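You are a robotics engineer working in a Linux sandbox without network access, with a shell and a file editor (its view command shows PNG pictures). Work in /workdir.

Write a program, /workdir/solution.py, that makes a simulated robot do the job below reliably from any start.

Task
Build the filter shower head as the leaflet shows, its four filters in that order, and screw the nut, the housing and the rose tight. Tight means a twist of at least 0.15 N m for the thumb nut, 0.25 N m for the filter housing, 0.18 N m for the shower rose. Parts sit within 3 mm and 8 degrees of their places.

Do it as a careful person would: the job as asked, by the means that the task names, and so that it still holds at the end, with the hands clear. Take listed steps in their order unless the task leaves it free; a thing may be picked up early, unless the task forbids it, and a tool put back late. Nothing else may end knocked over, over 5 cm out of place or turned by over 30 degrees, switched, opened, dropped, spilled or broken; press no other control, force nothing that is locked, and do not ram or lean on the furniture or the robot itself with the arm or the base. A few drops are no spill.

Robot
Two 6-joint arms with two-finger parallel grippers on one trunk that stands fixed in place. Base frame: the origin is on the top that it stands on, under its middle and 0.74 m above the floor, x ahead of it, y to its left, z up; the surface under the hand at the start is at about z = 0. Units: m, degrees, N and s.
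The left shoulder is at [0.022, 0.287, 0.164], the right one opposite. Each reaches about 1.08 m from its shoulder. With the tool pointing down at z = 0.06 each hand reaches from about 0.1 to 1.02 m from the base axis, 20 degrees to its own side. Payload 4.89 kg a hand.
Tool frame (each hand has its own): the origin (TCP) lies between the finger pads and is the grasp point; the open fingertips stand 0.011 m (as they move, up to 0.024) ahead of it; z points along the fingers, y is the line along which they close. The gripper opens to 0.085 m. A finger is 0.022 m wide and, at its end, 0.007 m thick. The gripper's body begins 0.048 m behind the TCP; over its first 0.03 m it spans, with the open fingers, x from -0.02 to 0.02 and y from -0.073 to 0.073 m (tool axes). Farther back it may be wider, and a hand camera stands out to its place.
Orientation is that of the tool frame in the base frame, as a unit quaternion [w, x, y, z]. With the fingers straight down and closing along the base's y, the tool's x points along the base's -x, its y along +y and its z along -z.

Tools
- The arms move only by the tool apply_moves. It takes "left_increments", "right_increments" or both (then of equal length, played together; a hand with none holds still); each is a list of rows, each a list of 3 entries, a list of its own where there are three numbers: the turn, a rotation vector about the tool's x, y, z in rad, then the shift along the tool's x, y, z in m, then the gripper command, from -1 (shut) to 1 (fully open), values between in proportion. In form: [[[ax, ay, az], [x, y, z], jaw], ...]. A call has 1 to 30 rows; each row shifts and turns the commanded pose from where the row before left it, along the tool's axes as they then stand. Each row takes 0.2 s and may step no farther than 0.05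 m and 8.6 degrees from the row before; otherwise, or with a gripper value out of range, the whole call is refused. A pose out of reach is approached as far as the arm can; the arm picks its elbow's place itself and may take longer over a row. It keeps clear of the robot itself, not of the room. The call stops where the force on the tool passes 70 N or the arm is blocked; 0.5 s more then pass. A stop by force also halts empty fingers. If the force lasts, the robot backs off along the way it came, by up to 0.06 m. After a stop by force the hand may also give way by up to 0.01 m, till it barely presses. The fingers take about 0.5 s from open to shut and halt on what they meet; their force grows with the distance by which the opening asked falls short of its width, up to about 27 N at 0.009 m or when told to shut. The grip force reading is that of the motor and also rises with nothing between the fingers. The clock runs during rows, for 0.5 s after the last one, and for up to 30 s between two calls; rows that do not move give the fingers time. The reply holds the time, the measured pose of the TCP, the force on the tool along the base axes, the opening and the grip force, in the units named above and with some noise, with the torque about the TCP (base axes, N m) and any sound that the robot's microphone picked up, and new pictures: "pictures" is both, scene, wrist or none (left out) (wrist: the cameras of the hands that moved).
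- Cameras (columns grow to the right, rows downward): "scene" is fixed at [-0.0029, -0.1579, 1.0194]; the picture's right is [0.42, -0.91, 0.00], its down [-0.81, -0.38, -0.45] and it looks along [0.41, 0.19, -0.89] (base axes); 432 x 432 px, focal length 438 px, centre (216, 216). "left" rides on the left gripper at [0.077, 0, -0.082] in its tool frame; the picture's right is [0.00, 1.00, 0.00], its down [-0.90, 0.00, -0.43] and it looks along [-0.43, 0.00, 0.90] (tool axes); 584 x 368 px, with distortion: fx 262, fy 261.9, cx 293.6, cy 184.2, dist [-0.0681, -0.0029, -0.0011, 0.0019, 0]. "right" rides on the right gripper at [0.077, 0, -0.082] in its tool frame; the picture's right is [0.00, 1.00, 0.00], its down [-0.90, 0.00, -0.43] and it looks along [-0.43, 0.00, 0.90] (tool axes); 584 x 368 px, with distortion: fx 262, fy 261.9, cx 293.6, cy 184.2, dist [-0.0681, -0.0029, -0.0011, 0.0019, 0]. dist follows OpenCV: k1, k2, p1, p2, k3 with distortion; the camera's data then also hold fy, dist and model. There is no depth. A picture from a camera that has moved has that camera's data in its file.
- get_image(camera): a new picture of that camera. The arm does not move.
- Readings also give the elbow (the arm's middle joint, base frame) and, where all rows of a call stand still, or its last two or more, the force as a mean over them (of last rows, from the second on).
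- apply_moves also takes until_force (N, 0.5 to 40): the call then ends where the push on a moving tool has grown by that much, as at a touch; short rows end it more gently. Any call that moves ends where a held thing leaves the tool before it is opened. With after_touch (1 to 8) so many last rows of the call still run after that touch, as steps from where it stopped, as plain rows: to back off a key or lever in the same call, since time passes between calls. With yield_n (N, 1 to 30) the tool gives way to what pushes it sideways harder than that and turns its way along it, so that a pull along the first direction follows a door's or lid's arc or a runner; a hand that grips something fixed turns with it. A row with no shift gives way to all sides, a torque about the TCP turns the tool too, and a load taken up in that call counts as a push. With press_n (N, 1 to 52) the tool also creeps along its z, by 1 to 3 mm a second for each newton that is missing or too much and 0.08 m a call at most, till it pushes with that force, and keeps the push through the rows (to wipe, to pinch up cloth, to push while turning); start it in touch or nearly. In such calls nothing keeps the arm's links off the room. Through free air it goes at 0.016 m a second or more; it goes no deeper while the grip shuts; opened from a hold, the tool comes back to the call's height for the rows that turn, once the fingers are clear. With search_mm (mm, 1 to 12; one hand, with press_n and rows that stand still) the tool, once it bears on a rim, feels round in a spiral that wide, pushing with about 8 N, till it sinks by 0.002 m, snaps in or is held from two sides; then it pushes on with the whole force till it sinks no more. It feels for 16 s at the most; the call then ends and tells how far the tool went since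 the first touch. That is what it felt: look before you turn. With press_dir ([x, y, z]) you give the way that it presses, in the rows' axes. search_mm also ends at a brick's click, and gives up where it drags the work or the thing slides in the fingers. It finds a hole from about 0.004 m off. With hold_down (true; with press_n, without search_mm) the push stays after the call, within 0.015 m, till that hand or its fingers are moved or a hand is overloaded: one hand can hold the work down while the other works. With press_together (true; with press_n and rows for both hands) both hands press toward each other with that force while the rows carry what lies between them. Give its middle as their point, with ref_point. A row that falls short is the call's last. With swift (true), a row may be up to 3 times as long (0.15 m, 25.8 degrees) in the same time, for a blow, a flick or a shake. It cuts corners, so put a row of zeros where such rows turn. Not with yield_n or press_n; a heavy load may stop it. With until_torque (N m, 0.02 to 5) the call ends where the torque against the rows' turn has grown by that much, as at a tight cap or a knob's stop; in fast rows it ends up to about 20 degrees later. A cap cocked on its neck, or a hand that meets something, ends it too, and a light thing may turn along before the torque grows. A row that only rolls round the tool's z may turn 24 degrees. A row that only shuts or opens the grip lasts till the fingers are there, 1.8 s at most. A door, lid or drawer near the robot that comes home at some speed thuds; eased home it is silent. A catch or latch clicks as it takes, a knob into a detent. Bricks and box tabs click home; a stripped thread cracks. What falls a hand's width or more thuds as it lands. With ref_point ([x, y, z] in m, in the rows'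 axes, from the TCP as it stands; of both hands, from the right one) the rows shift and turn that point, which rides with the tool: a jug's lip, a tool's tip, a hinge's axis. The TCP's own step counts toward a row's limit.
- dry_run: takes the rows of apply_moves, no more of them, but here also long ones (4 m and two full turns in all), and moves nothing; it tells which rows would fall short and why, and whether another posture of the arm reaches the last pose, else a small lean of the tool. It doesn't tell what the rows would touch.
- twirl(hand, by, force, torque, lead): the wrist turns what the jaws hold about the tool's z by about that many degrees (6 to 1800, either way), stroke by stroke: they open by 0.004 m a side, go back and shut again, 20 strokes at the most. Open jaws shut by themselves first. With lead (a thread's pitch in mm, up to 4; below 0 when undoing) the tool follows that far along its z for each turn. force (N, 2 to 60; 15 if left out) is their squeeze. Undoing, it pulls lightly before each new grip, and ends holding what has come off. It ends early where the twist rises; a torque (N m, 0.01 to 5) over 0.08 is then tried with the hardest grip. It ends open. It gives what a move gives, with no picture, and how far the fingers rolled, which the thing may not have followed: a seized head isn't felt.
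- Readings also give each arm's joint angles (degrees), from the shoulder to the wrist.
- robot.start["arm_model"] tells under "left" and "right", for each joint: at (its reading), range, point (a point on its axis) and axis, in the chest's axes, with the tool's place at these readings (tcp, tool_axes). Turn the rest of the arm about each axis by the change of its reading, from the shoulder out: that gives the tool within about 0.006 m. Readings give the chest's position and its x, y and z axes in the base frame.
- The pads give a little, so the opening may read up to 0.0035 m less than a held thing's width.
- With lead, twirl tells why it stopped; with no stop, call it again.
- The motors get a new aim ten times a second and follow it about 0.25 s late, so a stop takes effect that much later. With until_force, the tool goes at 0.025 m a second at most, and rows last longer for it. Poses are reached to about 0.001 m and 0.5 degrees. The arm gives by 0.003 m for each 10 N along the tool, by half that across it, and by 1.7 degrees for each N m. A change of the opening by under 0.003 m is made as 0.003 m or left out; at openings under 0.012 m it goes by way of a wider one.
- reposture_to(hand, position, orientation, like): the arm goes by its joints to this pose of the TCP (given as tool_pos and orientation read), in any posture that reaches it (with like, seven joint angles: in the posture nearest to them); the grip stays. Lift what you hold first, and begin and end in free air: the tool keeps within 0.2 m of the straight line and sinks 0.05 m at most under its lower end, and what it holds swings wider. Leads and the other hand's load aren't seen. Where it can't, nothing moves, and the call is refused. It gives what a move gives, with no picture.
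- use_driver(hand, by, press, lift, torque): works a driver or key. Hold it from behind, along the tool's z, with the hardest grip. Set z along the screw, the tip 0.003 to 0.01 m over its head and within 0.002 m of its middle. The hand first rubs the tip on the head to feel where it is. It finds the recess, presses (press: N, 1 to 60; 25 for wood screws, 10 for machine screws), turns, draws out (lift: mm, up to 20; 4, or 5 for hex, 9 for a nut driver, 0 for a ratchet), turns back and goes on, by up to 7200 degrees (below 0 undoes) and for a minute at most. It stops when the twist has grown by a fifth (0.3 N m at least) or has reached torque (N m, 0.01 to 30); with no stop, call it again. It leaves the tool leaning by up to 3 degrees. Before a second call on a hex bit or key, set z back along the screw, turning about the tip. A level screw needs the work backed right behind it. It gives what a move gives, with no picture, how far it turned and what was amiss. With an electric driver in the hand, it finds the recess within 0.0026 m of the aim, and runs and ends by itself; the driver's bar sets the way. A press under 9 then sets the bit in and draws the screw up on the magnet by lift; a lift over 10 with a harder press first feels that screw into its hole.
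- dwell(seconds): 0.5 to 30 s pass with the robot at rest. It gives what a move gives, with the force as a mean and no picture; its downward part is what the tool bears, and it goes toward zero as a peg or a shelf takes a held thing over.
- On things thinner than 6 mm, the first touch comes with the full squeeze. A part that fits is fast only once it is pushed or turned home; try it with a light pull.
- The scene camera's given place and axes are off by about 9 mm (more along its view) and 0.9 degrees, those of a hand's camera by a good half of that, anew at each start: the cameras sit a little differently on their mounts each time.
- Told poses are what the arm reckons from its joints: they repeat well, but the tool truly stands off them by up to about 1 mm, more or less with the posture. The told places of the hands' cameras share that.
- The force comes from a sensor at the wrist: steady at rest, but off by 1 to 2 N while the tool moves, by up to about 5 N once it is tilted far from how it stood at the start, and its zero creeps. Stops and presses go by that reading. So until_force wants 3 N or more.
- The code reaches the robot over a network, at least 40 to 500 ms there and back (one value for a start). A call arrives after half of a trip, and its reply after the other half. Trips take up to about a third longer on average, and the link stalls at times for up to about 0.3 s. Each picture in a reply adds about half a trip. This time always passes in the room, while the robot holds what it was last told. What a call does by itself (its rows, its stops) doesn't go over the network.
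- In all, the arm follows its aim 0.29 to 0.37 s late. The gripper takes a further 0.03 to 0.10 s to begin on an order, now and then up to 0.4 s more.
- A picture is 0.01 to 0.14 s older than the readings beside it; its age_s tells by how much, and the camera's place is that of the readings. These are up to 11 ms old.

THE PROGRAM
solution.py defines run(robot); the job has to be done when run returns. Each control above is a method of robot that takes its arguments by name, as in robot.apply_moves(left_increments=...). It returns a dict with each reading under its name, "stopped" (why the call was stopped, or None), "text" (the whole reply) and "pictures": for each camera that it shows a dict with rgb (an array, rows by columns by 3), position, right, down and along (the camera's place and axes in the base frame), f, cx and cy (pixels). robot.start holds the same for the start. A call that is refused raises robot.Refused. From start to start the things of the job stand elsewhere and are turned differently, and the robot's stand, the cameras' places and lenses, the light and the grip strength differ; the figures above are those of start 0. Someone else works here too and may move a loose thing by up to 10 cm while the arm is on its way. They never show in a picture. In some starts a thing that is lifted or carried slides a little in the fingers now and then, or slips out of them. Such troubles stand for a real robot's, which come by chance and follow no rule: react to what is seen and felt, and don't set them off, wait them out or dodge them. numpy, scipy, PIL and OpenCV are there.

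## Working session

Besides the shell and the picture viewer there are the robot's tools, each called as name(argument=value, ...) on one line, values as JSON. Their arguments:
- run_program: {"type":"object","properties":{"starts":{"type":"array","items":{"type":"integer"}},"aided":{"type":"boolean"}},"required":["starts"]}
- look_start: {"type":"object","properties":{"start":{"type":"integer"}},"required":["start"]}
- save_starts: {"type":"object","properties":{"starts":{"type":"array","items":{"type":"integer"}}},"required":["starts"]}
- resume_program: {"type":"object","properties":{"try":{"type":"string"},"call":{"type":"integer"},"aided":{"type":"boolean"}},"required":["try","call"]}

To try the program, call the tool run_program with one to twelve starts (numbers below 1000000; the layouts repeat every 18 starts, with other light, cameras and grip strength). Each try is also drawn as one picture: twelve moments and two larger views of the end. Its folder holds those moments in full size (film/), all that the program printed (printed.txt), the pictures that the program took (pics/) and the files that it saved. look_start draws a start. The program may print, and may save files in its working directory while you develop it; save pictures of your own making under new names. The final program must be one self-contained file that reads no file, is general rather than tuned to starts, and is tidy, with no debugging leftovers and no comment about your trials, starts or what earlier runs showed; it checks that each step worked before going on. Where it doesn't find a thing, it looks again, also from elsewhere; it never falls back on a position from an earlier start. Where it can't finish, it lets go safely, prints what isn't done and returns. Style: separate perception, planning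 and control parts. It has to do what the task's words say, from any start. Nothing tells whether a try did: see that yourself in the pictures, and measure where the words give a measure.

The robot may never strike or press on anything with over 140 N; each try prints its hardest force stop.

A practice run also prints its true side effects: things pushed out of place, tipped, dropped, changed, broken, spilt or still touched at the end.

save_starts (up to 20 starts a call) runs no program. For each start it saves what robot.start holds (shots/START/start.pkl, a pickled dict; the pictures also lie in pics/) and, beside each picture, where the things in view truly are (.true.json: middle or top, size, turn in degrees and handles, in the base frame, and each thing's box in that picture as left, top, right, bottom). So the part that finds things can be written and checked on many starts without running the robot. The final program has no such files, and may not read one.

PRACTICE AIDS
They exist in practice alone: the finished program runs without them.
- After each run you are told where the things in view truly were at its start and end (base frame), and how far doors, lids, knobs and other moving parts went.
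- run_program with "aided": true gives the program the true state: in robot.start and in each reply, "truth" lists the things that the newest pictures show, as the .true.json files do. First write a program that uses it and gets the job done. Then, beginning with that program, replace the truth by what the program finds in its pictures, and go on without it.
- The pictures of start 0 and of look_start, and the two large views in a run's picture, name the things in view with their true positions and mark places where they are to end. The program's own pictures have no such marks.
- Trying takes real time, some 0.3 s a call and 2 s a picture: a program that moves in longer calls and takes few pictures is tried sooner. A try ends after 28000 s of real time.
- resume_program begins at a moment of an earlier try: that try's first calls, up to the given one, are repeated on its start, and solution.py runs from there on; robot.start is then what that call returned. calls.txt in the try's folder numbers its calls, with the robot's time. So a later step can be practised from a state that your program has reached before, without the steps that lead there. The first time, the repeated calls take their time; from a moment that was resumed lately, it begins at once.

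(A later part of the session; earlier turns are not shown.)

```bash
cd /workdir && ls && ls src dev && wc -l src/*.py && cat src/s0_head.py src/s1_shapes.py
```

```text
__pycache__
dev
final.py
pics
runs
shots
solution.py
src
start0
v
dev:
build.sh
cal.pkl
cal2.pkl
cam.py
collect.py
crop.py
devtail.py
e1.py
e10.py
e11.py
e12.py
e13.py
e14.py
e15.py
e16.py
e17.py
e18.py
e19.py
e2.py
e20.py
e21.py
e3.py
e4.py
e5.py
e6.py
e7.py
e8.py
e9.py
ed.py
ex.sh
hx.py
kin0.py
lib0.py
lib1.py
lm.py
mock.py
mont.py
obs.pkl
par.sh
pv.py
t1.py
t10.py
t11.py
t12.py
t13.py
t14.py
t2.py
t3.py
t4.py
t5.py
t6.py
t7.py
t7.sh
t8.py
t9.py
tp.py
tv.sh

src:
s0_head.py
s1_shapes.py
s2_match.py
s2_scene.py
s2_view.py
s3_plan.py
s4_control.py
s5_job.py
  126 src/s0_head.py
  216 src/s1_shapes.py
   90 src/s2_match.py
  317 src/s2_scene.py
  143 src/s2_view.py
  292 src/s3_plan.py
  135 src/s4_control.py
  382 src/s5_job.py
 1701 total
"""Builds the filter shower head with the right arm and its hand camera.

The file has five parts: shapes and geometry, perception, planning, control, and the job.
Lengths are in metres and angles in degrees. A hand pose is a position with a yaw about the
vertical and a lean about the closing line; a positive lean lifts the camera.
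"""
from copy import copy
from dataclasses import dataclass, field, replace
from functools import cached_property, lru_cache
from itertools import product

import cv2
import numpy as np
from scipy.optimize import least_squares


class Setback(Exception):
    """A step did not work; it may be tried again."""


class Dropped(Setback):
    """The held part has left the fingers."""


class Lost(Setback):
    """A search of the whole table did not find a thing."""


# ======================================================================================
# Shapes and geometry
# ======================================================================================

MM = 0.001
UP = np.array([0.0, 0.0, 1.0])
LEVEL = np.eye(3)[:2]
DOWN = np.diag([-1.0, 1.0, -1.0])


def unit(v):
    v = np.asarray(v, float)
    return v / np.maximum(np.linalg.norm(v, axis=-1, keepdims=True), 1e-12)


def rotation(vector):
    """Matrix of a rotation vector in radians."""
    return cv2.Rodrigues(np.asarray(vector, float))[0]


def rotation_vector(matrix):
    sine = 0.5 * np.array([matrix[2, 1] - matrix[1, 2], matrix[0, 2] - matrix[2, 0],
                           matrix[1, 0] - matrix[0, 1]])
    return unit(sine) * np.arctan2(np.linalg.norm(sine), (np.trace(matrix) - 1) / 2)


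def quaternion_matrix(q):
    q = np.asarray(q, float)
    return rotation(unit(q[1:]) * 2 * np.arctan2(np.linalg.norm(q[1:]), q[0]))


def across(axis):
    """Two unit vectors square to the axis and to each other."""
    first = unit(np.cross(axis, np.eye(3)[np.argmin(np.abs(axis))]))
    return np.array([first, np.cross(axis, first)])


def direction(heading, tilt=90.0):
    """Unit vector that tilts from the vertical toward the heading."""
    h, t = np.radians(heading), np.radians(tilt)
    return np.array([np.sin(t) * np.cos(h), np.sin(t) * np.sin(h), np.cos(t)])


def heading_of(v):
    return float(np.degrees(np.arctan2(v[1], v[0])))


def tilt_of(v):
    return float(np.degrees(np.arctan2(np.hypot(v[0], v[1]), v[2])))


def wrap(angle):
    return (angle + 180.0) % 360.0 - 180.0


def flat_distance(a, b):
    return float(np.hypot(a[0] - b[0], a[1] - b[1]))


def fingertip(opening):
    """How far the fingertips stand ahead of the TCP at this opening."""
    return float(np.interp(opening / MM, [0, 14, 28, 40, 57, 70, 85],
                           [23.6, 24.1, 23.7, 22.4, 19.4, 15.9, 10.8])) * MM


@dataclass(frozen=True, eq=False)
class Pose:
    """A pose of the hand."""
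    position: np.ndarray
    yaw: float = 0.0
    lean: float = 0.0

    @property
    def axes(self):
        return (rotation([0, 0, np.radians(self.yaw)]) @ rotation([0, np.radians(self.lean), 0])
                @ DOWN)

    def shifted(self, by):
        return replace(self, position=self.position + by)

    def raised(self, by):
        return self.shifted(UP * by)

    def at_height(self, z):
        return self.raised(z - self.position[2])

    def backed(self, by):
        return self.shifted(-self.axes[:, 2] * by)

    def toward(self, other, share):
        return Pose(self.position + (other.position - self.position) * share,
                    self.yaw + (other.yaw - self.yaw) * share,
                    self.lean + (other.lean - self.lean) * share)

    def gap(self, other):
        """Distance and angle to another pose."""
        return (float(np.linalg.norm(other.position - self.position)),
                float(np.hypot(other.yaw - self.yaw, other.lean - self.lean)))


class Shape:
    """A solid of revolution.

    An outline lists its corners as (radius, height, surface) in millimetres: outward along
    the bottom, up, and inward along the top. The surface runs to the next corner.
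    """

    CELL = 0.5 * MM

    def __init__(self, *outlines):
        self.outlines = outlines
        self.sides = [(np.array(a[:2]) * MM, np.array(b[:2]) * MM, a[2])
                      for outline in outlines for a, b in zip(outline, outline[1:] + outline[:1])]
        self.corners = np.array([side[0] for side in self.sides])
        self.surfaces = sorted({side[2] for side in self.sides} - {None})
        self.radius, self.top = self.corners.max(axis=0)
        self.bottom = self.corners[:, 1].min()
        self.size = float(np.linalg.norm(self.corners, axis=1).max())

    def joined(self, other, height):
        """This shape with another one on the same axis."""
        return Shape(*self.outlines, *([(r, h + height / MM, surface) for r, h, surface in outline]
                                       for outline in other.outlines))

    def depth(self, axis):
        """How far the lowest point lies under the origin."""
        rise = np.asarray(axis)[..., 2:]
        return (np.sqrt(np.maximum(1 - rise ** 2, 0)) * self.corners[:, 0]
                - rise * self.corners[:, 1]).max(axis=-1)

    @cached_property
    def _distances(self):
        """Signed distances to the surface, on a grid of heights and radii."""
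        half = int(np.ceil((self.size + 10 * MM) / self.CELL))
        solid = np.zeros((2 * half + 1, half + 1), np.uint8)
        for outline in self.outlines:
            corners = np.array([corner[:2] for corner in outline]) * MM / self.CELL + [0, half]
            cv2.fillPoly(solid, [np.round(corners).astype(np.int32)], 1)
        outside, inside = (cv2.distanceTransform(m, cv2.DIST_L2, 5) for m in (1 - solid, solid))
        return (outside - np.maximum(inside - 1, 0)) * self.CELL

    def distance(self, radii, heights):
        half = self._distances.shape[1] - 1
        column, row = radii / self.CELL, heights / self.CELL + half
        near_column, near_row = np.clip(column, 0, half), np.clip(row, 0, 2 * half)
        return (self._distances[np.round(near_row).astype(int), np.round(near_column).astype(int)]
                + np.hypot(column - near_column, row - near_row) * self.CELL)

    @lru_cache(maxsize=None)
    def sight(self, tilt, distance):
        """What an eye sees of the shape from this far away and this far off its axis.

        Returns points on the edges, the edges' directions there, and for each surface some
        points on it with the directions that they mirror. All are in axes whose z is the
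        shape's axis and whose x faces the eye.
        """
        eye = direction(0, tilt) * distance

        def around(profile, angles):
            return np.stack([profile[..., 0] * np.cos(angles), profile[..., 0] * np.sin(angles),
                             profile[..., 1] * np.ones_like(angles)], axis=-1)

        def seen(points):
            steps = np.arange(1.5 * MM, 2 * self.size, 1.5 * MM)[:, None, None]
            ray = points + unit(eye - points) * steps
            return self.distance(np.hypot(ray[..., 0], ray[..., 1]), ray[..., 2]).min(0) >= 0

        spacing = self.radius / 7
        edges, tangents, patches = [], [], {}
        for start, end, surface in self.sides:
            length = np.linalg.norm(end - start)
            normal = np.array([end[1] - start[1], start[0] - end[0]]) / length
            if start[0] > 0:
                angles = np.linspace(0, 2 * np.pi, int(2 * np.pi * start[0] / spacing) + 4, False)
                edges.append(around(start, angles))
                tangents.append(around(np.array([1.0, 0.0]), angles + np.pi / 2))
            if normal[0] > 0.3 and length > spacing:
                line = np.linspace(start, end, int(length / spacing) + 2)[1:-1]
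                grazing = line[0, 0] - normal[1] / normal[0] * (eye[2] - line[0, 1])
                for sign in (1, -1) if abs(grazing) < eye[0] else ():
                    angles = np.full(len(line), sign * np.arccos(grazing / eye[0]))
                    edges.append(around(line, angles))
                    tangents.append(around((end - start) / length, angles))
            if surface:
                count = int(np.pi * (start[0] + end[0]) * length / spacing ** 2 / 2) + 1
                angles = np.arange(count) * np.pi * (3 - np.sqrt(5))
                points = around(np.linspace(0.8 * start + 0.2 * end, 0.2 * start + 0.8 * end,
                                            count), angles)
                normals, to_eye = around(normal, angles), unit(eye - points)
                facing = (normals * to_eye).sum(axis=1)
                spots = np.stack([points, 2 * facing[:, None] * normals - to_eye], axis=1)
                patches.setdefault(surface, []).extend(spots[(facing > 0.4) & seen(points)])
        edges, tangents = np.concatenate(edges), np.concatenate(tangents)
        visible = seen(edges)
        return (edges[visible].astype(np.float32), tangents[visible].astype(np.float32),
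                {name: np.array(spots, np.float32) for name, spots in patches.items() if spots})


def tube(bore, diameter, height, faces, wall):
    inner, outer, half = bore / 2, diameter / 2, height / 2
    return Shape([(inner, -half, faces), (outer, -half, wall), (outer, half, faces),
                  (inner, half, None)])


def cartridge(filling):
    """A filter: a filling between white rims."""
    return Shape([(5.4, -8, None), (7.6, -8, filling), (18.2, -8, None), (20.2, -8, filling),
                  (20.2, 8, None), (18.2, 8, filling), (7.6, 8, None), (5.4, 8, None)])


@dataclass(frozen=True, eq=False)
class Kind:
    """A thing on the table.

    Its seat is the height of its middle over the board once it is built in. Its rests are the
    tilts at which it lies by itself.
    """
    name: str
    shape: Shape
    seat: float = 0.0
    two_sided: bool = True
    rests: tuple = (0, 90)
    least_match: float = 0.2
    may_lean: bool = True


BASE = Kind("filter base", Shape([
    (0, 0, None), (58, 0, None), (58, 14, "slate"), (12, 14, None), (12, 40, None), (29, 40, None),
    (29, 56, None), (0, 56, None)]), two_sided=False, rests=(0,), may_lean=False)
POST = Shape([(0, 56, None), (22, 56, None), (22, 68, "white"), (5, 68, None), (4.5, 152, "white"),
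              (0, 152, None)])
RING = Kind("sealing ring", tube(45.2, 56.6, 4, "black", "black"), 58 * MM, rests=(0,))
STRAINER = Kind("strainer", tube(11.4, 39.7, 8, "mesh", "steel"), 72 * MM)
FLEECE = Kind("fleece filter", tube(11, 40, 16, "white", "white"), 84 * MM)
ZINC = Kind("zinc filter", cartridge("yellow"), 100 * MM)
CARBON = Kind("carbon filter", cartridge("black"), 116 * MM)
CERAMIC = Kind("ceramic filter", cartridge("orange"), 132 * MM)
NUT = Kind("thumb nut", tube(10, 27.5, 11, "blue", "blue"), 145.5 * MM)
HOUSING = Kind("filter housing", Shape([
    (24.5, -57.5, None), (27.3, -57.5, "chrome"), (27.3, -43, None), (26.5, 40, "steel"),
    (26.5, 43.5, "steel"), (9, 43.5, "steel"), (9, 57.5, "steel"), (0, 57.5, None), (0, 40, None),
    (24.5, 40, None)]), 117.5 * MM, two_sided=False, rests=(0, 90, 180))
WASHER = Kind("washer", tube(20, 32, 4, "red", "red"), 163 * MM, rests=(0,))
ROSE = Kind("shower rose", Shape([
    (0, -9, "yellow"), (10, -9, None), (10, -21, "chrome"), (15, -21, "chrome"), (15, -7, "chrome"),
    (29, 7, "chrome"), (29, 18, None), (27, 21, "dotted"), (0, 21, None)]),
    186 * MM, two_sided=False, rests=(0, 63, 90, 180))
PEG = Kind("ring's peg", Shape([(0, -6, None), (25.5, -6, None), (25.5, 3, None), (22.2, 3, None),
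                                (22.2, 6, "white"), (0, 6, None)]), rests=(0,), may_lean=False)
STUD = Kind("spare stud", Shape([(0, -6, None), (10, -6, None), (10, 6, "white"), (0, 6, None)]),
            rests=(0,), may_lean=False)
PEGS = {RING: PEG, WASHER: replace(STUD, name="washer's peg")}
PEG_REST = 21 * MM
LEAFLET_ORDER = (RING, STRAINER, FLEECE, ZINC, CARBON, CERAMIC, NUT, HOUSING, WASHER, ROSE)


@lru_cache(maxsize=None)
def assembly(parts):
    """The shape of the base with its post and these parts on it."""
    if not parts:
        return BASE.shape.joined(POST, 0.0)
    return assembly(parts[:-1]).joined(parts[-1].shape, parts[-1].seat)


@dataclass(frozen=True, eq=False)
class Body:
    """A shape in its place, with how well the pictures bear that out."""
    shape: Shape
    position: np.ndarray
    axis: np.ndarray = field(default_factory=UP.copy)
    match: float = 0.0

    @property
    def lowest(self):
        return float(self.position[2] - self.shape.depth(self.axis))

    def distance(self, points):
        offsets = points - self.position
        heights = offsets @ self.axis
        radii = np.sqrt(np.maximum((offsets ** 2).sum(axis=-1) - heights ** 2, 0))
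        return self.shape.distance(radii, heights)

    def circles(self, profile):
        """Points on the circles through these (radius, height) pairs."""
        angles = np.linspace(0, 2 * np.pi, 20, False)
        spokes = np.c_[np.cos(angles), np.sin(angles)] @ across(self.axis)
        return np.concatenate([self.position + h * self.axis + r * spokes for r, h in profile])

    def hull(self):
        return self.circles(self.shape.corners)

    def filling(self):
        """Points on it and within it."""
        return self.circles([*self.shape.corners, *self.shape.corners * [0.5, 1]])

    def slices(self):
        """Convex sets of points that make up the body."""
        return [self.circles((start, end)) for start, end, _ in self.shape.sides if end[1] > start[1]]


CAMERA_PLACE = np.array([77, 0, -82]) * MM


def hand_boxes(opening):
    """The hand as boxes (lower corner, upper corner) in its own axes, from the fingertips back."""
    gap, tip = opening / 2 / MM, fingertip(opening) / MM
    fingers = [box for half, inner, outer, back, front in (
        (11, gap, gap + 7.5, tip - 8, tip), (11, gap, gap + 15, tip - 45, tip - 8),
        (19, gap * 0.5, gap + 33, -60, tip - 45))
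        for box in (((-half, inner, back), (half, outer, front)),
                    ((-half, -outer, back), (half, -inner, front)))]
    body = [((-20, -45, -78), (20, 45, -48)), ((-40, -45, -170), (40, 45, -78)),
            ((40, -25, -115), (100, 25, -72)), ((-45, -45, -260), (45, 45, -170))]
    return np.array(fingers + body) * MM
```

```bash
cd /workdir && cat src/s3_plan.py src/s4_control.py
```

```text
# ======================================================================================
# Planning
# ======================================================================================

@dataclass(frozen=True, eq=False)
class Grip:
    """A way to take a part. The fingers close along a line that crosses the part's axis."""
    width: float                  # opening at which the fingers meet the part
    hold: float                   # opening asked for while holding; None keeps a light pinch
    approaches: tuple             # openings on the way in, the preferred one first
    depths: tuple                 # least and most that the fingertips go past the line
    height: float = 0.0           # of the line, along the part's axis
    leans: tuple = (-16, 16)      # leans of the hand with which the part may be put on the base
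    skim: float = 1.5 * MM        # least gap under the fingertips
    gentle: bool = False          # the part springs away from a sudden hard pinch

    def __post_init__(self):
        for name in ("width", "hold", "approaches", "depths", "height"):
            if getattr(self, name) is not None:
                object.__setattr__(self, name, np.multiply(getattr(self, name), MM))


FILTER_GRIP = Grip(40, 34, (52, 46), (-2, 8))
NUT_GRIP = Grip(27.5, 22, (42, 35), (-1, 3))
HOUSING_TOP_GRIP = Grip(54, 40, (72,), (10, 15), height=35)
ROSE_GRIP = Grip(57, 40, (75, 66), (6, 19), height=12.5)
GRIPS = {
    RING: (Grip(30, 31, (16,), (0.5, 1.5), leans=(-8, 8), skim=0.5 * MM),
           Grip(56.2, None, (65, 62), (0.5, 10), leans=(0, 0), skim=1 * MM, gentle=True)),
    STRAINER: (FILTER_GRIP,), FLEECE: (FILTER_GRIP,), ZINC: (FILTER_GRIP,), CARBON: (FILTER_GRIP,),
    CERAMIC: (FILTER_GRIP,), NUT: (NUT_GRIP,), ROSE: (ROSE_GRIP,),
    HOUSING: (Grip(54, 40, (80, 68), (8, 14), leans=(62, 96)), HOUSING_TOP_GRIP),
    WASHER: (Grip(32, 28, (44, 39), (5, 9), leans=(-21, 21), gentle=True),
             Grip(32, None, (42, 38), (0.3, 1.3), skim=0.7 * MM, gentle=True)),
}


@dataclass(frozen=True)
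class Thread:
    """How a part is screwed on: so far down its thread, and then to at least this torque."""
    pitch: float
    length: float
    torque: float
    grip: Grip


THREADS = {NUT: Thread(1.5 * MM, 10 * MM, 0.15, NUT_GRIP),
           HOUSING: Thread(2 * MM, 6 * MM, 0.25, HOUSING_TOP_GRIP),
           ROSE: Thread(1.5 * MM, 5 * MM, 0.18, ROSE_GRIP)}


@dataclass(frozen=True, eq=False)
class Hold:
    """A part as it sits in the fingers: its middle and its axis in the tool's axes."""
    kind: Kind
    grip: Grip
    offset: np.ndarray
    axis: np.ndarray

    @classmethod
    def of(cls, kind, grip, body, position, axes):
        axis = body.axis @ axes
        return cls(kind, grip, (body.position - position) @ axes,
                   -axis if kind.two_sided and axis[2] > 0 else axis)

    @property
    def lean(self):
        """The lean of the hand at which the part stands upright."""
        return float(np.degrees(np.arctan2(self.axis[0], -self.axis[2])))

    @property
    def fit_to_put_on(self):
        low, high = self.grip.leans
        return low < self.lean < high and abs(self.axis[1]) < 0.08

    def body_at(self, position, axes):
        return Body(self.kind.shape, position + axes @ self.offset, axes @ self.axis)

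    def pose_for(self, middle, yaw, lean):
        """The hand's pose that brings the part's middle to a point."""
        pose = Pose(middle, yaw, lean)
        return pose.shifted(-pose.axes @ self.offset)


@dataclass(frozen=True, eq=False)
class Grasp:
    """A planned grip: where the hand goes, and how far it is open on the way."""
    grip: Grip
    pose: Pose
    opening: float
    depth: float


class Chain:
    """The arm's joints, to tell which poses it reaches without changing its posture."""

    def __init__(self, start, side):
        model, chest = start["arm_model"][side], np.array(start["chest position"])
        turning = [high > low for low, high in model["range"]]
        self.home, self.limits, self.points, self.axes = (
            np.array(model[name], float)[turning] for name in ("at", "range", "point", "axis"))
        self.points += chest
        self.tool = np.array(model["tcp"]) + chest, np.array(model["tool_axes"]).T

    def _solve(self, pose, joints):
        goal_axes = pose.axes
        for _ in range(20):
            turn, shift, points, axes = np.eye(3), np.zeros(3), [], []
            for point, axis, angle in zip(self.points, self.axes, np.radians(joints - self.home)):
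                points.append(turn @ point + shift)
                axes.append(turn @ axis)
                turn = turn @ rotation(axis * angle)
                shift = points[-1] - turn @ point
            position = turn @ self.tool[0] + shift
            miss = np.r_[pose.position - position,
                         0.2 * rotation_vector(goal_axes @ (turn @ self.tool[1]).T)]
            if np.linalg.norm(miss) < 0.5 * MM:
                return joints
            slopes = np.c_[np.cross(axes, position - points), 0.2 * np.array(axes)]
            step = np.degrees(np.linalg.solve(slopes @ slopes.T + 1e-5 * np.eye(6), slopes @ miss))
            joints = joints + step / max(1.0, np.abs(step).max() / 15)
        return None

    def reaches(self, *poses):
        """Whether the arm gets from its home to these poses, clear of its limits."""
        joints = self.home
        for pose in line_through([Pose(self.tool[0]), replace(poses[0], lean=0.0), *poses], 0.1, 25):
            joints = self._solve(pose, joints)
            if joints is None or abs(np.sin(np.radians(joints[4]))) < 0.15:
                return False
            within = np.all((joints > self.limits[:, 0] + 2) & (joints < self.limits[:, 1] - 2))
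            if not within and pose.gap(poses[0])[0] + pose.gap(poses[0])[1] < 1e-6:
                return False
        return within


def line_through(poses, step, turn):
    """Poses along straight legs, at most this far and this many degrees apart."""
    line = [poses[0]]
    for start, goal in zip(poses, poses[1:]):
        distance, angle = start.gap(goal)
        count = int(np.ceil(max(distance / step, angle / turn)))
        line += [start.toward(goal, (i + 1) / count) for i in range(count)]
    return line


@lru_cache(maxsize=None)
def hand_cloud(millimetres):
    """Points on the hand at this opening, as rows of x, y, z and a margin; fingertips first."""
    rows, spacings = [], np.array([4, 4, 5, 5, 8, 8, 7, 12, 10, 16]) * MM
    for (low, high), spacing in zip(hand_boxes(millimetres * MM), spacings):
        lines = [np.linspace(a, b, int(np.ceil((b - a) / spacing)) + 1) for a, b in zip(low, high)]
        points = np.array(np.meshgrid(*lines)).reshape(3, -1).T
        points = points[((points == low) | (points == high)).any(axis=1)]
        rows.append(np.c_[points, np.full(len(points), max(spacing - 5 * MM, 0))])
    return np.concatenate(rows)


def hand_points(*openings):
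    return np.concatenate([hand_cloud(round(opening / MM)) for opening in openings])


class Planner:
    """Chooses the hand's poses and ways, from what the scene knows."""

    STANDOFF = 65 * MM
    YAWS = np.arange(-146.25, 215, 22.5)
    LEANS = (0, 10, -10, 20, -25, 30, 45, 58)
    TABLE_LEANS = (-25, 55)

    def __init__(self, scene, chain):
        self.scene, self.chain = scene, chain

    def gaps(self, poses, cloud, kind=None):
        """For each pose, the least distance of a cloud from the ground and from other things."""
        points = np.array([pose.position + cloud[:, :3] @ pose.axes.T for pose in poses])
        bench = self.scene.bench
        things = bench.leaflet_distance(points)
        for body in self.scene.others(kind):
            near = np.abs(points - body.position).max(axis=-1) < body.shape.size + 25 * MM
            things[near] = np.minimum(things[near], body.distance(points[near]))
        return ((bench.ground_distance(points) - cloud[:, 3]).min(axis=1),
                (things - cloud[:, 3]).min(axis=1))

    def route(self, start, goal, opening, hold=None):
        """The corners of the lowest free way: up, across and down."""
        cloud = hand_points(opening)
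        if hold:
            hull = hold.body_at(np.zeros(3), np.eye(3)).filling()
            cloud = np.r_[cloud, np.c_[hull, np.full(len(hull), 4 * MM)]]
        for z in np.arange(max(start.position[2], goal.position[2]), 0.46, 0.015):
            ends = start.at_height(z), goal.at_height(z)
            across_at = [replace(end, lean=float(np.clip(end.lean, -30, 30))) for end in ends]
            legs = [ends[0], *across_at, ends[1]]
            if np.min(self.gaps(line_through(legs, 0.015, 10), cloud)) > 12 * MM:
                break
        return [*legs, goal]

    def viewpoint(self, point, yaw, ray, distance):
        """A free pose from which the camera sees a point, so many degrees off the tool's axis."""
        sight = CAMERA_PLACE + direction(180, ray) * distance
        pose = Pose(point, yaw)
        pose = pose.shifted(-pose.axes @ sight)
        while np.min(self.gaps([pose], hand_points(0.085))) < 15 * MM:
            pose = pose.raised(0.015)
        return pose

    def seated_grasp(self, kind, grip, yaw, lean, opening):
        """The deepest grasp at this yaw and lean that has room for the fingertips, or None."""
        body = self.scene.bodies[kind]
        line = Pose(body.position + body.axis * grip.height, yaw, lean)
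        depths = np.arange(grip.depths[1], grip.depths[0] - 1e-6, -0.25 * MM)
        poses = [line.backed(fingertip(grip.width) - depth) for depth in depths]
        cloud = hand_points(opening, grip.width)
        free = np.min(self.gaps(poses, cloud[cloud[:, 2] > 0], kind), axis=0) >= grip.skim
        first = int(np.argmax(free))
        return Grasp(grip, poses[first], opening, depths[first]) if free.any() else None

    def _ways_to_grasp(self, kind):
        """Grips, yaws and leans for a part, each with a cost, the cheapest first."""
        body = self.scene.bodies[kind]
        turns = [(yaw, 0.0) for yaw in self.YAWS]
        if abs(body.axis[2]) < np.cos(np.radians(4)):
            turns = [(wrap(heading_of(body.axis) + side + askew - 30) + 30, abs(askew) / 4)
                     for side in (0, 180) for askew in (0, -6, 6)]
        ways = []
        for rank, grip in enumerate(GRIPS[kind]):
            for (yaw, cost), lean in product(turns, self.LEANS):
                hold = Hold.of(kind, grip, body, body.position, Pose(body.position, yaw, lean).axes)
                ideal = np.clip(0 if grip.leans[0] <= 0 else 90, *grip.leans)
                cost += (abs(hold.lean - ideal) / 20 + abs(lean) / 40 + abs(yaw) / 200 + rank
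                         + (0 if grip.leans[0] < hold.lean < grip.leans[1] else 3))
                ways.append((cost, grip, yaw, lean))
        return sorted(ways, key=lambda way: way[0])

    def grasp(self, kind, failed):
        """The best grasp of a part. Those that have failed before count as worse."""
        best, lowest = None, np.inf
        for base_cost, grip, yaw, lean in self._ways_to_grasp(kind):
            if base_cost >= lowest:
                break
            base_cost += 2 * sum(old.grip is grip and abs(old.pose.yaw - yaw) < 35
                                 and abs(old.pose.lean - lean) < 12 for old in failed)
            for rank, opening in enumerate(grip.approaches):
                grasp = self.seated_grasp(kind, grip, yaw, lean, opening)
                if not grasp:
                    continue
                pose, before = grasp.pose, grasp.pose.backed(self.STANDOFF)
                poses = line_through([pose.raised(0.16), pose, before, before.raised(0.1)], 0.02, 90)
                ground, things = self.gaps(poses, hand_points(opening), kind)
                cost = (base_cost + rank + max(0.0, 8 - things.min() / MM) / 2
                        + (grip.depths[1] - grasp.depth) / MM / 5)
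                if (min(ground.min(), things.min()) > 0 and cost < lowest
                        and self.chain.reaches(before, pose)):
                    best, lowest = grasp, cost
        if not best:
            raise Setback("the hand has no room to take it")
        return best

    def resting_place(self, hold, start):
        """A pose that stands the held part on a free spot of the board, handy to take again."""
        shape, bench = hold.kind.shape, self.scene.bench
        lean = 0.0 if hold.kind is HOUSING and abs(hold.lean) > 45 else hold.lean
        lean = float(np.clip(lean, *self.TABLE_LEANS))
        axis = Pose(start.position, 0.0, lean).axes @ hold.axis
        yaw = start.yaw
        if tilt_of(axis) > 20 and not hold.kind.two_sided:
            yaw = wrap(-120 - heading_of(axis) - 30) + 30
        spots = table_grid(10 * MM, BOARD_TOP + shape.depth(axis) + MM).reshape(-1, 3)
        room = np.min([-bench.off_board(spots) + 10 * MM, bench.leaflet_distance(spots) - 30 * MM,
                       np.linalg.norm((spots - self.scene.bodies[BASE].position)[:, :2], axis=1) - 0.07]
                      + [body.distance(spots * [1, 1, 0] + UP * 20 * MM)
                         for body in self.scene.others(hold.kind)], axis=0)
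        scores = (np.minimum(room - shape.size, 22 * MM)
                  - 0.08 * np.linalg.norm((spots - start.position)[:, :2], axis=1))
        cloud = hand_points(hold.grip.approaches[0])
        for spot in spots[np.argsort(-scores)[:150]]:
            pose = hold.pose_for(spot, yaw, lean)
            pose = pose.raised(max(0.0, MM - self.gaps([pose], cloud)[0][0]))
            poses = line_through([pose.raised(0.16), pose, pose.backed(self.STANDOFF)], 0.02, 90)
            if (self.gaps(poses, cloud)[1].min() > 4 * MM
                    and self.chain.reaches(pose, replace(pose, yaw=0.0, lean=0.0))):
                return pose
        raise Setback("there is no free spot to put it down")

    def release_pose(self, hold, seated):
        """The lowest pose over this one at which the hand is clear of the base."""
        poses = [seated.raised(lift) for lift in np.arange(1.5, 60, 0.5) * MM]
        free = self.gaps(poses, hand_points(hold.grip.width) * [1, 1, 1, 0])[1] > 1.5 * MM
        return poses[len(poses) - int(np.argmin(free[::-1])) - 1] if not free.all() else poses[0]


# ======================================================================================
# Control
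# ======================================================================================

class Arm:
    """One arm. Keeps track of the pose that it was last told, as rows build on that."""

    ROW_TIME = 0.2

    def __init__(self, robot, side):
        self.robot, self.side = robot, side
        self.reply = robot.start
        self.jaw = self.opening
        self.aim = Pose(self.position)
        self._adopt_measured()

    def _read(self, name):
        return np.array(self.reply[f"{self.side}_{name}"], float)

    position = property(lambda self: self._read("tool_pos"))
    axes = property(lambda self: quaternion_matrix(self._read("orientation")))
    force = property(lambda self: self._read("force"))
    moment = property(lambda self: self._read("moment"))
    opening = property(lambda self: float(self._read("opening")))
    squeeze = property(lambda self: float(self._read("gripper_force")))
    joints = property(lambda self: self._read("joint angles"))

    def _adopt_measured(self, near_yaw=None):
        """Takes the measured pose as the commanded one."""
        axes = self._aim_axes = self.axes
        near_yaw = self.aim.yaw if near_yaw is None else near_yaw
        yaw = near_yaw + wrap(heading_of(axes[:, 1]) - 90.0 - near_yaw)
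        lean = np.degrees(np.arctan2(-axes[:, 2] @ direction(yaw), -axes[2, 2]))
        self.aim = Pose(self.position, yaw, float(lean))

    def _row(self, turn=(0, 0, 0), shift=(0, 0, 0)):
        command = float(np.clip(self.jaw / 0.085 * 2 - 1, -1, 1))
        return [[float(v) for v in turn], [float(v) for v in shift], command]

    def _follow(self, poses, **options):
        """Plays one row for each pose. Returns why the arm stopped short, or None."""
        for first in range(0, len(poses), 30):
            rows, wrist, yaw = [], self.joints[-1], self.aim.yaw
            for pose in poses[first:first + 30]:
                axes = pose.axes
                rows.append(self._row(rotation_vector(self._aim_axes.T @ axes),
                                      self._aim_axes.T @ (pose.position - self.aim.position)))
                self.aim, self._aim_axes = pose, axes
            try:
                self.reply = self.robot.apply_moves(**{f"{self.side}_increments": rows}, **options)
            except self.robot.Refused as refusal:
                self._adopt_measured(yaw)
                raise Setback(f"a move was refused: {refusal}") from refusal
            stopped = self.reply["stopped"]
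            if stopped:
                self._adopt_measured(yaw - (self.joints[-1] - wrist))
                if "left the tool" in stopped:
                    raise Dropped("it left the fingers")
                return stopped
        return None

    def _line(self, start, goal, speed):
        """Poses along a straight line, easing in and out."""
        distance, angle = start.gap(goal)
        count = int(np.ceil(max(distance / (speed * self.ROW_TIME), angle / 7.5, 1)))
        weights = np.ones(count) if count == 1 else np.r_[0.5, np.ones(count - 1), 0.5]
        return [start.toward(goal, share) for share in np.cumsum(weights) / weights.sum()]

    def move(self, *goals, speed=0.15):
        """Moves through free air along straight lines."""
        for _ in range(2):
            poses, start = [], self.aim
            for goal in goals:
                if max(start.gap(goal)) > 1e-6 or goal is goals[-1] and not poses:
                    poses += self._line(start, goal, speed)
                start = goal
            stopped = self._follow(poses)
            if stopped:
                raise Setback(f"the arm was stopped: {stopped}")
            askew = np.degrees(np.linalg.norm(rotation_vector(self.axes.T @ start.axes)))
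            if np.linalg.norm(self.position - start.position) < 2 * MM and askew < 1:
                return
            self._adopt_measured()
            goals = goals[-1:]
        raise Setback("the arm did not reach its aim")

    def settle(self, goal, tolerance=0.3 * MM):
        """Comes to a pose exactly. The arm ignores very small steps, so it goes by a hop."""
        self.move(goal, speed=0.05)
        for _ in range(3):
            miss = (goal.position - self.position) * [1, 1, 0]
            if np.linalg.norm(miss) < tolerance:
                break
            exact = self.aim.shifted(miss)
            self._follow([exact.raised(2 * MM), exact])

    def feel(self, by, force=3.0, step=1.5 * MM):
        """Shifts the hand slowly. Returns whether it touched something on the way."""
        by = np.asarray(by, float)
        count = int(np.ceil(np.linalg.norm(by) / step))
        start = self.aim
        return bool(self._follow([start.shifted(by * (i + 1) / count) for i in range(count)],
                                 until_force=force))

    def roll(self, angle, lead=0.0, step=23.0, **options):
        """Turns the upright hand clockwise, following a thread. Returns whether it stopped."""
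        count = int(np.ceil(abs(angle) / step))
        start = self.aim
        goal = replace(start.raised(-lead * angle / 360), yaw=start.yaw - angle)
        return bool(self._follow([start.toward(goal, (i + 1) / count) for i in range(count)],
                                 **options))

    def feel_for_hole(self):
        """Feels round with the held part for the hole under it, and pushes it in."""
        self._follow([self.aim] * 2, press_n=5, search_mm=3)
        self._adopt_measured()

    def grip(self, opening):
        self.jaw = opening
        self._follow([self.aim])

    def rest(self, rows=3):
        """Stands still, so that the readings are steady means."""
        self._follow([self.aim] * rows)

    def twist(self):
        """The torque about the vertical with which the work resists a clockwise turn."""
        self.rest()
        return float(self.moment[2])

    def picture(self):
        self._follow([self.aim] * 2, pictures="wrist")
        return self.reply["pictures"][self.side]
```

```bash
cd /workdir && cat src/s5_job.py
```

```text
# ======================================================================================
# The job
# ======================================================================================

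PARKED = Pose(np.array([0.45, 0.29, 0.72]), 0, -30)
SURVEY = [Pose(np.array([0.41, y, 0.29]), 0, 15) for y in (-0.27, -0.03, 0.2)]
WIDER_SURVEY = [Pose(np.array([x, y, 0.31]), yaw, lean) for x, y, yaw, lean in (
    (0.32, 0.25, 0, 30), (0.32, -0.08, 0, 30), (0.32, -0.40, 0, 30), (0.50, -0.38, 90, 15),
    (0.47, -0.08, 140, 15), (0.50, 0.22, -90, 15))]
CALIBRATION_TURNS = ((-70, 40), (-80, 0), (0, 0), (0, 30), (80, -25), (80, 0), (160, 0))
WORK_YAW, SIDE_YAW = -30.0, -65.0
WIDE = 0.085


class Job:
    """Puts the parts on the base one after the other."""

    STEPS_PER_PART = 16

    def __init__(self, robot):
        self.arm, self.spare_arm = Arm(robot, "right"), Arm(robot, "left")
        self.scene = Scene()
        self.planner = Planner(self.scene, Chain(robot.start, "right"))
        self.hold = None
        self.failed_grasps = []
        self.tight = set()

    # Looking ---------------------------------------------------------------------------

    def look(self):
        arm = self.arm
        picture = arm.picture()
        return View(picture, arm.position, arm.axes, arm.opening, self.scene.camera)

    def look_from(self, pose):
        self.travel(pose)
        return self.look()

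    def travel(self, goal):
        arm = self.arm
        known = self.scene.bench is not None
        way = self.planner.route(arm.aim, goal, arm.opening, self.hold) if known else [goal]
        arm.move(*way, speed=0.05 if self.hold and self.hold.grip.hold is None else 0.15)

    def get_ready(self):
        """Parks the other arm, measures the camera's mount and finds all things."""
        scene = self.scene
        self.spare_arm.move(self.spare_arm.aim.at_height(0.5), PARKED)
        views = []
        for poses in (SURVEY, WIDER_SURVEY):
            views += [self.look_from(pose) for pose in poses]
            scene.bench = Bench.seen_in(views)
            nearest = next((view for view in views[1:] + views[:1]
                            if scene.bench and scene.search([view], BASE)), None)
            if nearest:
                break
        else:
            raise Setback("the filter base was not found")
        for kind in scene.SEARCH_ORDER[1:8]:
            scene.search([nearest], kind)
        marks = [body for body in scene.bodies.values() if tilt_of(body.axis) < 0.1]
        middle = scene.bodies[BASE].position
        turns = [Pose(middle + UP * 0.205, yaw, lean) for yaw, lean in CALIBRATION_TURNS]
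        if not calibrate(scene.camera, views + [self.look_from(pose) for pose in turns], marks):
            raise Setback("the camera's views do not agree")
        scene.bodies.clear()
        scene.update(views)

    def survey(self, kind):
        """Finds the base and a part anew, from farther afield if need be."""
        scene, views = self.scene, []
        self.arm.grip(WIDE)
        for poses in (SURVEY, WIDER_SURVEY):
            views += [self.look_from(pose) for pose in poses]
            scene.update(views)
            if BASE not in scene.bodies:
                continue
            lying = scene.bodies.get(kind) if kind in scene.bodies and not scene.is_on_base(kind) else None
            on_base = scene.bodies[kind].match if self.inspect(kind) else 0.0
            if lying and scene.credit(kind, lying) > on_base:
                scene.bodies[kind] = lying
            if kind in scene.bodies:
                return
        raise Lost("it was not found")

    def look_at_base(self, viewpoint):
        """Finds the base from the pose that the function gives, following it if it was moved."""
        scene = self.scene
        for _ in range(3):
            base = scene.bodies[BASE]
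            view = self.look_from(viewpoint())
            view = self.check_hold(view) if self.hold else view
            if not scene.recheck([view], BASE) and not scene.search([view], BASE):
                scene.bodies[BASE] = base
                break
            if flat_distance(base.position, scene.bodies[BASE].position) < 10 * MM:
                return view
        raise Setback("the base is not where it was")

    def inspect(self, kind):
        """Looks at the base from the side. Returns whether the part is on it."""
        scene, rise = self.scene, UP * (0.0 if kind is HOUSING else kind.shape.top)
        self.arm.grip(WIDE)
        view = self.look_at_base(
            lambda: self.planner.viewpoint(scene.seat_of(kind) + rise, SIDE_YAW, 40, 0.2))
        return scene.find_on_base([view], kind)

    def check_hold(self, view):
        """Measures how the part sits in the fingers. Returns the view without it."""
        hold = self.hold
        body = find_in_hand(view, hold.body_at(view.tool_position, view.tool_axes))
        fingers = view.tool_position + hand_points(view.opening)[:, :3] @ view.tool_axes.T
        if body.match < 0.7 * hold.kind.least_match or body.distance(fingers).min() > 4 * MM:
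            raise Setback("it is not seen in the fingers")
        self.hold = Hold.of(hold.kind, hold.grip, body, view.tool_position, view.tool_axes)
        return view.without(body.slices())

    # Handling --------------------------------------------------------------------------

    def approach(self, kind):
        """Brings the hand before a part and takes a last look at it. Returns the grasp."""
        scene, planner = self.scene, self.planner
        body = scene.bodies[kind]
        views = [self.look_from(planner.viewpoint(body.position, -45, 15, 0.24))]
        for _ in range(4):
            if not scene.recheck(views[-1:], kind):
                scene.false_leads.append((kind, scene.bodies[kind].position))
                if not scene.search(views[-1:], kind):
                    raise Setback("it is not where it was")
            scene.recheck(views[-2:], kind)
            scene.check_neighbours(views[-1:], kind)
            grasp = planner.grasp(kind, self.failed_grasps)
            before = grasp.pose.backed(planner.STANDOFF)
            distance, angle = before.gap(self.arm.aim)
            if len(views) > 1 and distance < 8 * MM and angle < 10:
                return grasp
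            self.arm.grip(max(grasp.opening, 0.06))
            views.append(self.look_from(before))
        return grasp

    def close_on(self, grip):
        """Shuts the fingers on a part, and checks that they met it."""
        arm = self.arm
        if grip.gentle:
            for opening in grip.width - np.arange(0.4, 3, 0.4) * MM:
                arm.grip(opening)
                arm.rest()
                if arm.squeeze > 0.6:
                    break
                arm.grip(grip.width + 5 * MM)
            else:
                raise Setback("the fingers met nothing")
        if grip.hold is not None:
            arm.grip(grip.hold)
            if abs(arm.opening - grip.width) > 3.5 * MM:
                raise Setback("the fingers did not close on it")

    def pick(self, kind):
        arm = self.arm
        grasp = self.approach(kind)
        grip, pose = grasp.grip, grasp.pose
        self.failed_grasps.append(grasp)
        self.travel(pose.backed(self.planner.STANDOFF))
        arm.grip(grasp.opening)
        near = pose.backed(grasp.depth + 12 * MM)
        stopped = arm.feel(near.position - arm.aim.position, 5, 4 * MM)
        if not stopped:
            arm.settle(near)
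            stopped = arm.feel(pose.position - near.position, 4, 2 * MM)
        if stopped:
            if np.linalg.norm(arm.position - pose.position) > 3 * MM:
                arm.move(arm.aim.backed(30 * MM), speed=0.05)
                raise Setback("something is in the fingers' way")
            arm.move(arm.aim.backed(MM))
        try:
            self.close_on(grip)
        except Setback:
            self.let_go(grasp.opening)
            raise
        hold = Hold.of(kind, grip, self.scene.bodies.pop(kind), arm.position, arm.axes)
        self.hold = replace(hold, offset=hold.offset * [1, 0, 1], axis=unit(hold.axis * [1, 0, 1]))
        arm.move(arm.aim.raised(15 * MM), speed=0.02)
        if grip.hold is not None:
            self.check_hold(self.look())
            self.failed_grasps.pop()

    def let_go(self, opening, back=40 * MM):
        arm, hold = self.arm, self.hold
        if hold:
            self.scene.bodies[hold.kind] = hold.body_at(arm.position, arm.axes)
        self.hold = None
        arm.grip(opening)
        arm.move(arm.aim.backed(back), speed=0.08)

    def put_down(self):
        """Stands the held part on a free spot of the board."""
        arm, hold = self.arm, self.hold
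        pose = self.planner.resting_place(hold, arm.aim)
        self.travel(pose.raised(15 * MM))
        arm.feel(-UP * 15 * MM, 3, 2 * MM)
        self.let_go(hold.grip.approaches[0])
        body = self.scene.bodies[hold.kind]
        self.scene.bodies[hold.kind] = replace(body, position=body.position
                                               + UP * (BOARD_TOP - body.lowest))

    def line_up(self):
        """Measures the base and the held part in one picture."""
        def viewpoint():
            base = self.scene.bodies[BASE]
            top = base.position + UP * base.shape.top
            if self.hold.kind is not HOUSING:
                return self.planner.viewpoint(top, WORK_YAW, 20, 0.17)
            return self.planner.viewpoint(top, WORK_YAW, 10, 0.2).shifted(direction(WORK_YAW - 90) * 0.07)

        self.scene.measure_base(self.look_at_base(viewpoint))

    def put_on(self):
        """Lowers the held part over the base and lets go of it. Returns whether it did."""
        arm, scene = self.arm, self.scene
        kind = self.hold.kind
        for _ in range(3):
            self.line_up()
            hold, base = self.hold, scene.bodies[BASE]
            if not hold.fit_to_put_on:
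                return False
            seated = hold.pose_for(scene.seat_of(kind), SIDE_YAW if hold.lean > 45 else WORK_YAW,
                                   hold.lean)
            entry = seated.raised(base.shape.top - kind.shape.bottom - kind.seat)
            self.travel(entry.raised(20 * MM))
            arm.settle(entry.raised(4 * MM))
            if self.lower(hold, entry, seated):
                self.let_go(hold.grip.approaches[0], 70 * MM if hold.lean > 45 else 30 * MM)
                return True
            arm.move(arm.aim.at_height(entry.position[2] + 10 * MM), speed=0.03)
        raise Setback("it does not go onto the base")

    def lower(self, hold, entry, seated):
        """Lowers a part from just over the base's top. Returns whether it went on."""
        arm, thread = self.arm, THREADS.get(hold.kind)
        goal = seated.raised(thread.length - 3 * MM) if thread else self.planner.release_pose(hold, seated)
        goal, top = goal.position[2], entry.position[2]
        enough = goal + (7 * MM if thread else 4 * MM)
        for _ in range(3):
            touched = False
            for height, force, step in ((max(top - 6 * MM, goal), 3, MM), (goal, 5, 2.5 * MM)):
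                if not touched and arm.aim.position[2] > height + 0.1 * MM:
                    touched = arm.feel(UP * (height - arm.aim.position[2]), force, step)
            before = arm.position[2]
            if before > enough:
                arm.feel_for_hole()
            if arm.position[2] < enough or arm.position[2] > before - 2 * MM:
                break
        return arm.position[2] < (enough if thread else max(enough, top - 10 * MM))

    def centre_ring(self):
        """Nudges a ring that hangs askew on the boss to the middle, so that it drops."""
        arm = self.arm
        for yaw in (-50, 40):
            pose = Pose(self.scene.seat_of(RING) + UP * 6 * MM, yaw, 35).backed(13 * MM)
            arm.grip(WIDE)
            self.travel(pose.raised(30 * MM))
            if not arm.feel(-UP * 30 * MM, 4, 3 * MM):
                arm.grip(56.5 * MM)
                arm.grip(WIDE)
            arm.move(pose.raised(30 * MM), speed=0.05)
            if not self.inspect(RING) or self.scene.is_seated(RING):
                return

    def screw_down(self, kind):
        """Screws a part down stroke by stroke, until it takes the torque."""
        arm, thread = self.arm, THREADS[kind]
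        grip, seat = thread.grip, self.scene.seat_of(kind)
        rise = float(np.clip(self.scene.bodies[kind].position[2] - seat[2], 0, thread.length))
        seated = Pose(seat + UP * (grip.height - grip.depths[1] + fingertip(grip.width)))
        arm.grip(grip.approaches[0])
        self.travel(seated.raised(rise + 40 * MM))
        first_yaw = arm.aim.yaw + arm.joints[-1] + 160
        if arm.feel(-UP * 40 * MM, 4, 3 * MM):
            arm.move(arm.aim.raised(40 * MM))
            raise Setback("something is in the fingers' way")
        for stroke in range(int(thread.length / thread.pitch * 360 / 280) + 4):
            arm.roll(arm.aim.yaw - first_yaw)
            arm.settle(replace(seated.raised(rise), yaw=first_yaw), 0.5 * MM)
            slack = arm.twist()
            self.close_on(grip)
            push = {} if stroke else {"press_n": 4}
            if (arm.roll(280, thread.pitch, 12, until_torque=0.5 * thread.torque, **push)
                    and self.tighten(thread, slack) > thread.torque + 0.035):
                self.tight.add(kind)
                break
            rise = max(0.0, rise - thread.pitch * (first_yaw - arm.aim.yaw) / 360)
            arm.grip(grip.width + 9 * MM)
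        self.let_go(grip.width + 12 * MM)

    def tighten(self, thread, slack):
        """Turns on in small steps with the hardest grip. Returns the most that the thread bore."""
        arm, most = self.arm, 0.0
        arm.grip(0.0)
        for step in range(16):
            if arm.joints[-1] > 168 or most > 1.5 * thread.torque or step > 4 and most < 0.05:
                break
            arm.roll(3, thread.pitch)
            most = max(most, arm.twist() - slack)
        return most

    # The order of work -----------------------------------------------------------------

    def advance(self, kind):
        """Takes the next step with a part. Returns whether the part is built in."""
        scene = self.scene
        if kind not in scene.bodies:
            raise Setback("it is not in sight")
        if scene.is_on_base(kind):
            if scene.is_seated(kind) and (kind not in THREADS or kind in self.tight):
                return True
            if kind is RING:
                self.centre_ring()
                return False
            if kind in THREADS and tilt_of(scene.bodies[kind].axis) < 12:
                self.screw_down(kind)
                self.inspect(kind)
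                return False
        self.tight.discard(kind)
        self.pick(kind)
        if self.hold.fit_to_put_on and self.put_on():
            self.inspect(kind)
        else:
            self.put_down()
        return False

    def free_hand(self):
        """Puts down what the hand still holds."""
        try:
            if self.hold:
                self.put_down()
        except Dropped:
            self.hold = None

    def build_in(self, kind):
        self.failed_grasps, setbacks, must_look = [], [], False
        for _ in range(self.STEPS_PER_PART):
            try:
                if must_look:
                    self.free_hand()
                    self.survey(kind)
                    must_look = False
                if self.advance(kind):
                    self.scene.add_to_base(kind)
                    return
            except Setback as setback:
                print(f"{kind.name}: {setback}")
                setbacks.append(setback)
                must_look = True
                if isinstance(setback, Dropped):
                    self.hold = None
                if sum(isinstance(past, Lost) for past in setbacks) > 2:
                    break
        raise Setback(f"the {kind.name} could not be built in")

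    def stand_back(self):
        """Lets go safely and takes the hand away from the work."""
        self.free_hand()
        self.arm.grip(WIDE)
        self.travel(SURVEY[0])


def run(robot):
    job = Job(robot)
    try:
        job.get_ready()
        for kind in LEAFLET_ORDER:
            job.build_in(kind)
    except Setback as setback:
        print(f"Stopped: {setback}")
    try:
        job.stand_back()
    except Setback as setback:
        print(f"The hand could not be cleared: {setback}")
    undone = [kind.name for kind in LEAFLET_ORDER if kind not in job.scene.built]
    print(f"Not built in: {', '.join(undone)}" if undone else "The shower head is built and tight.")
```

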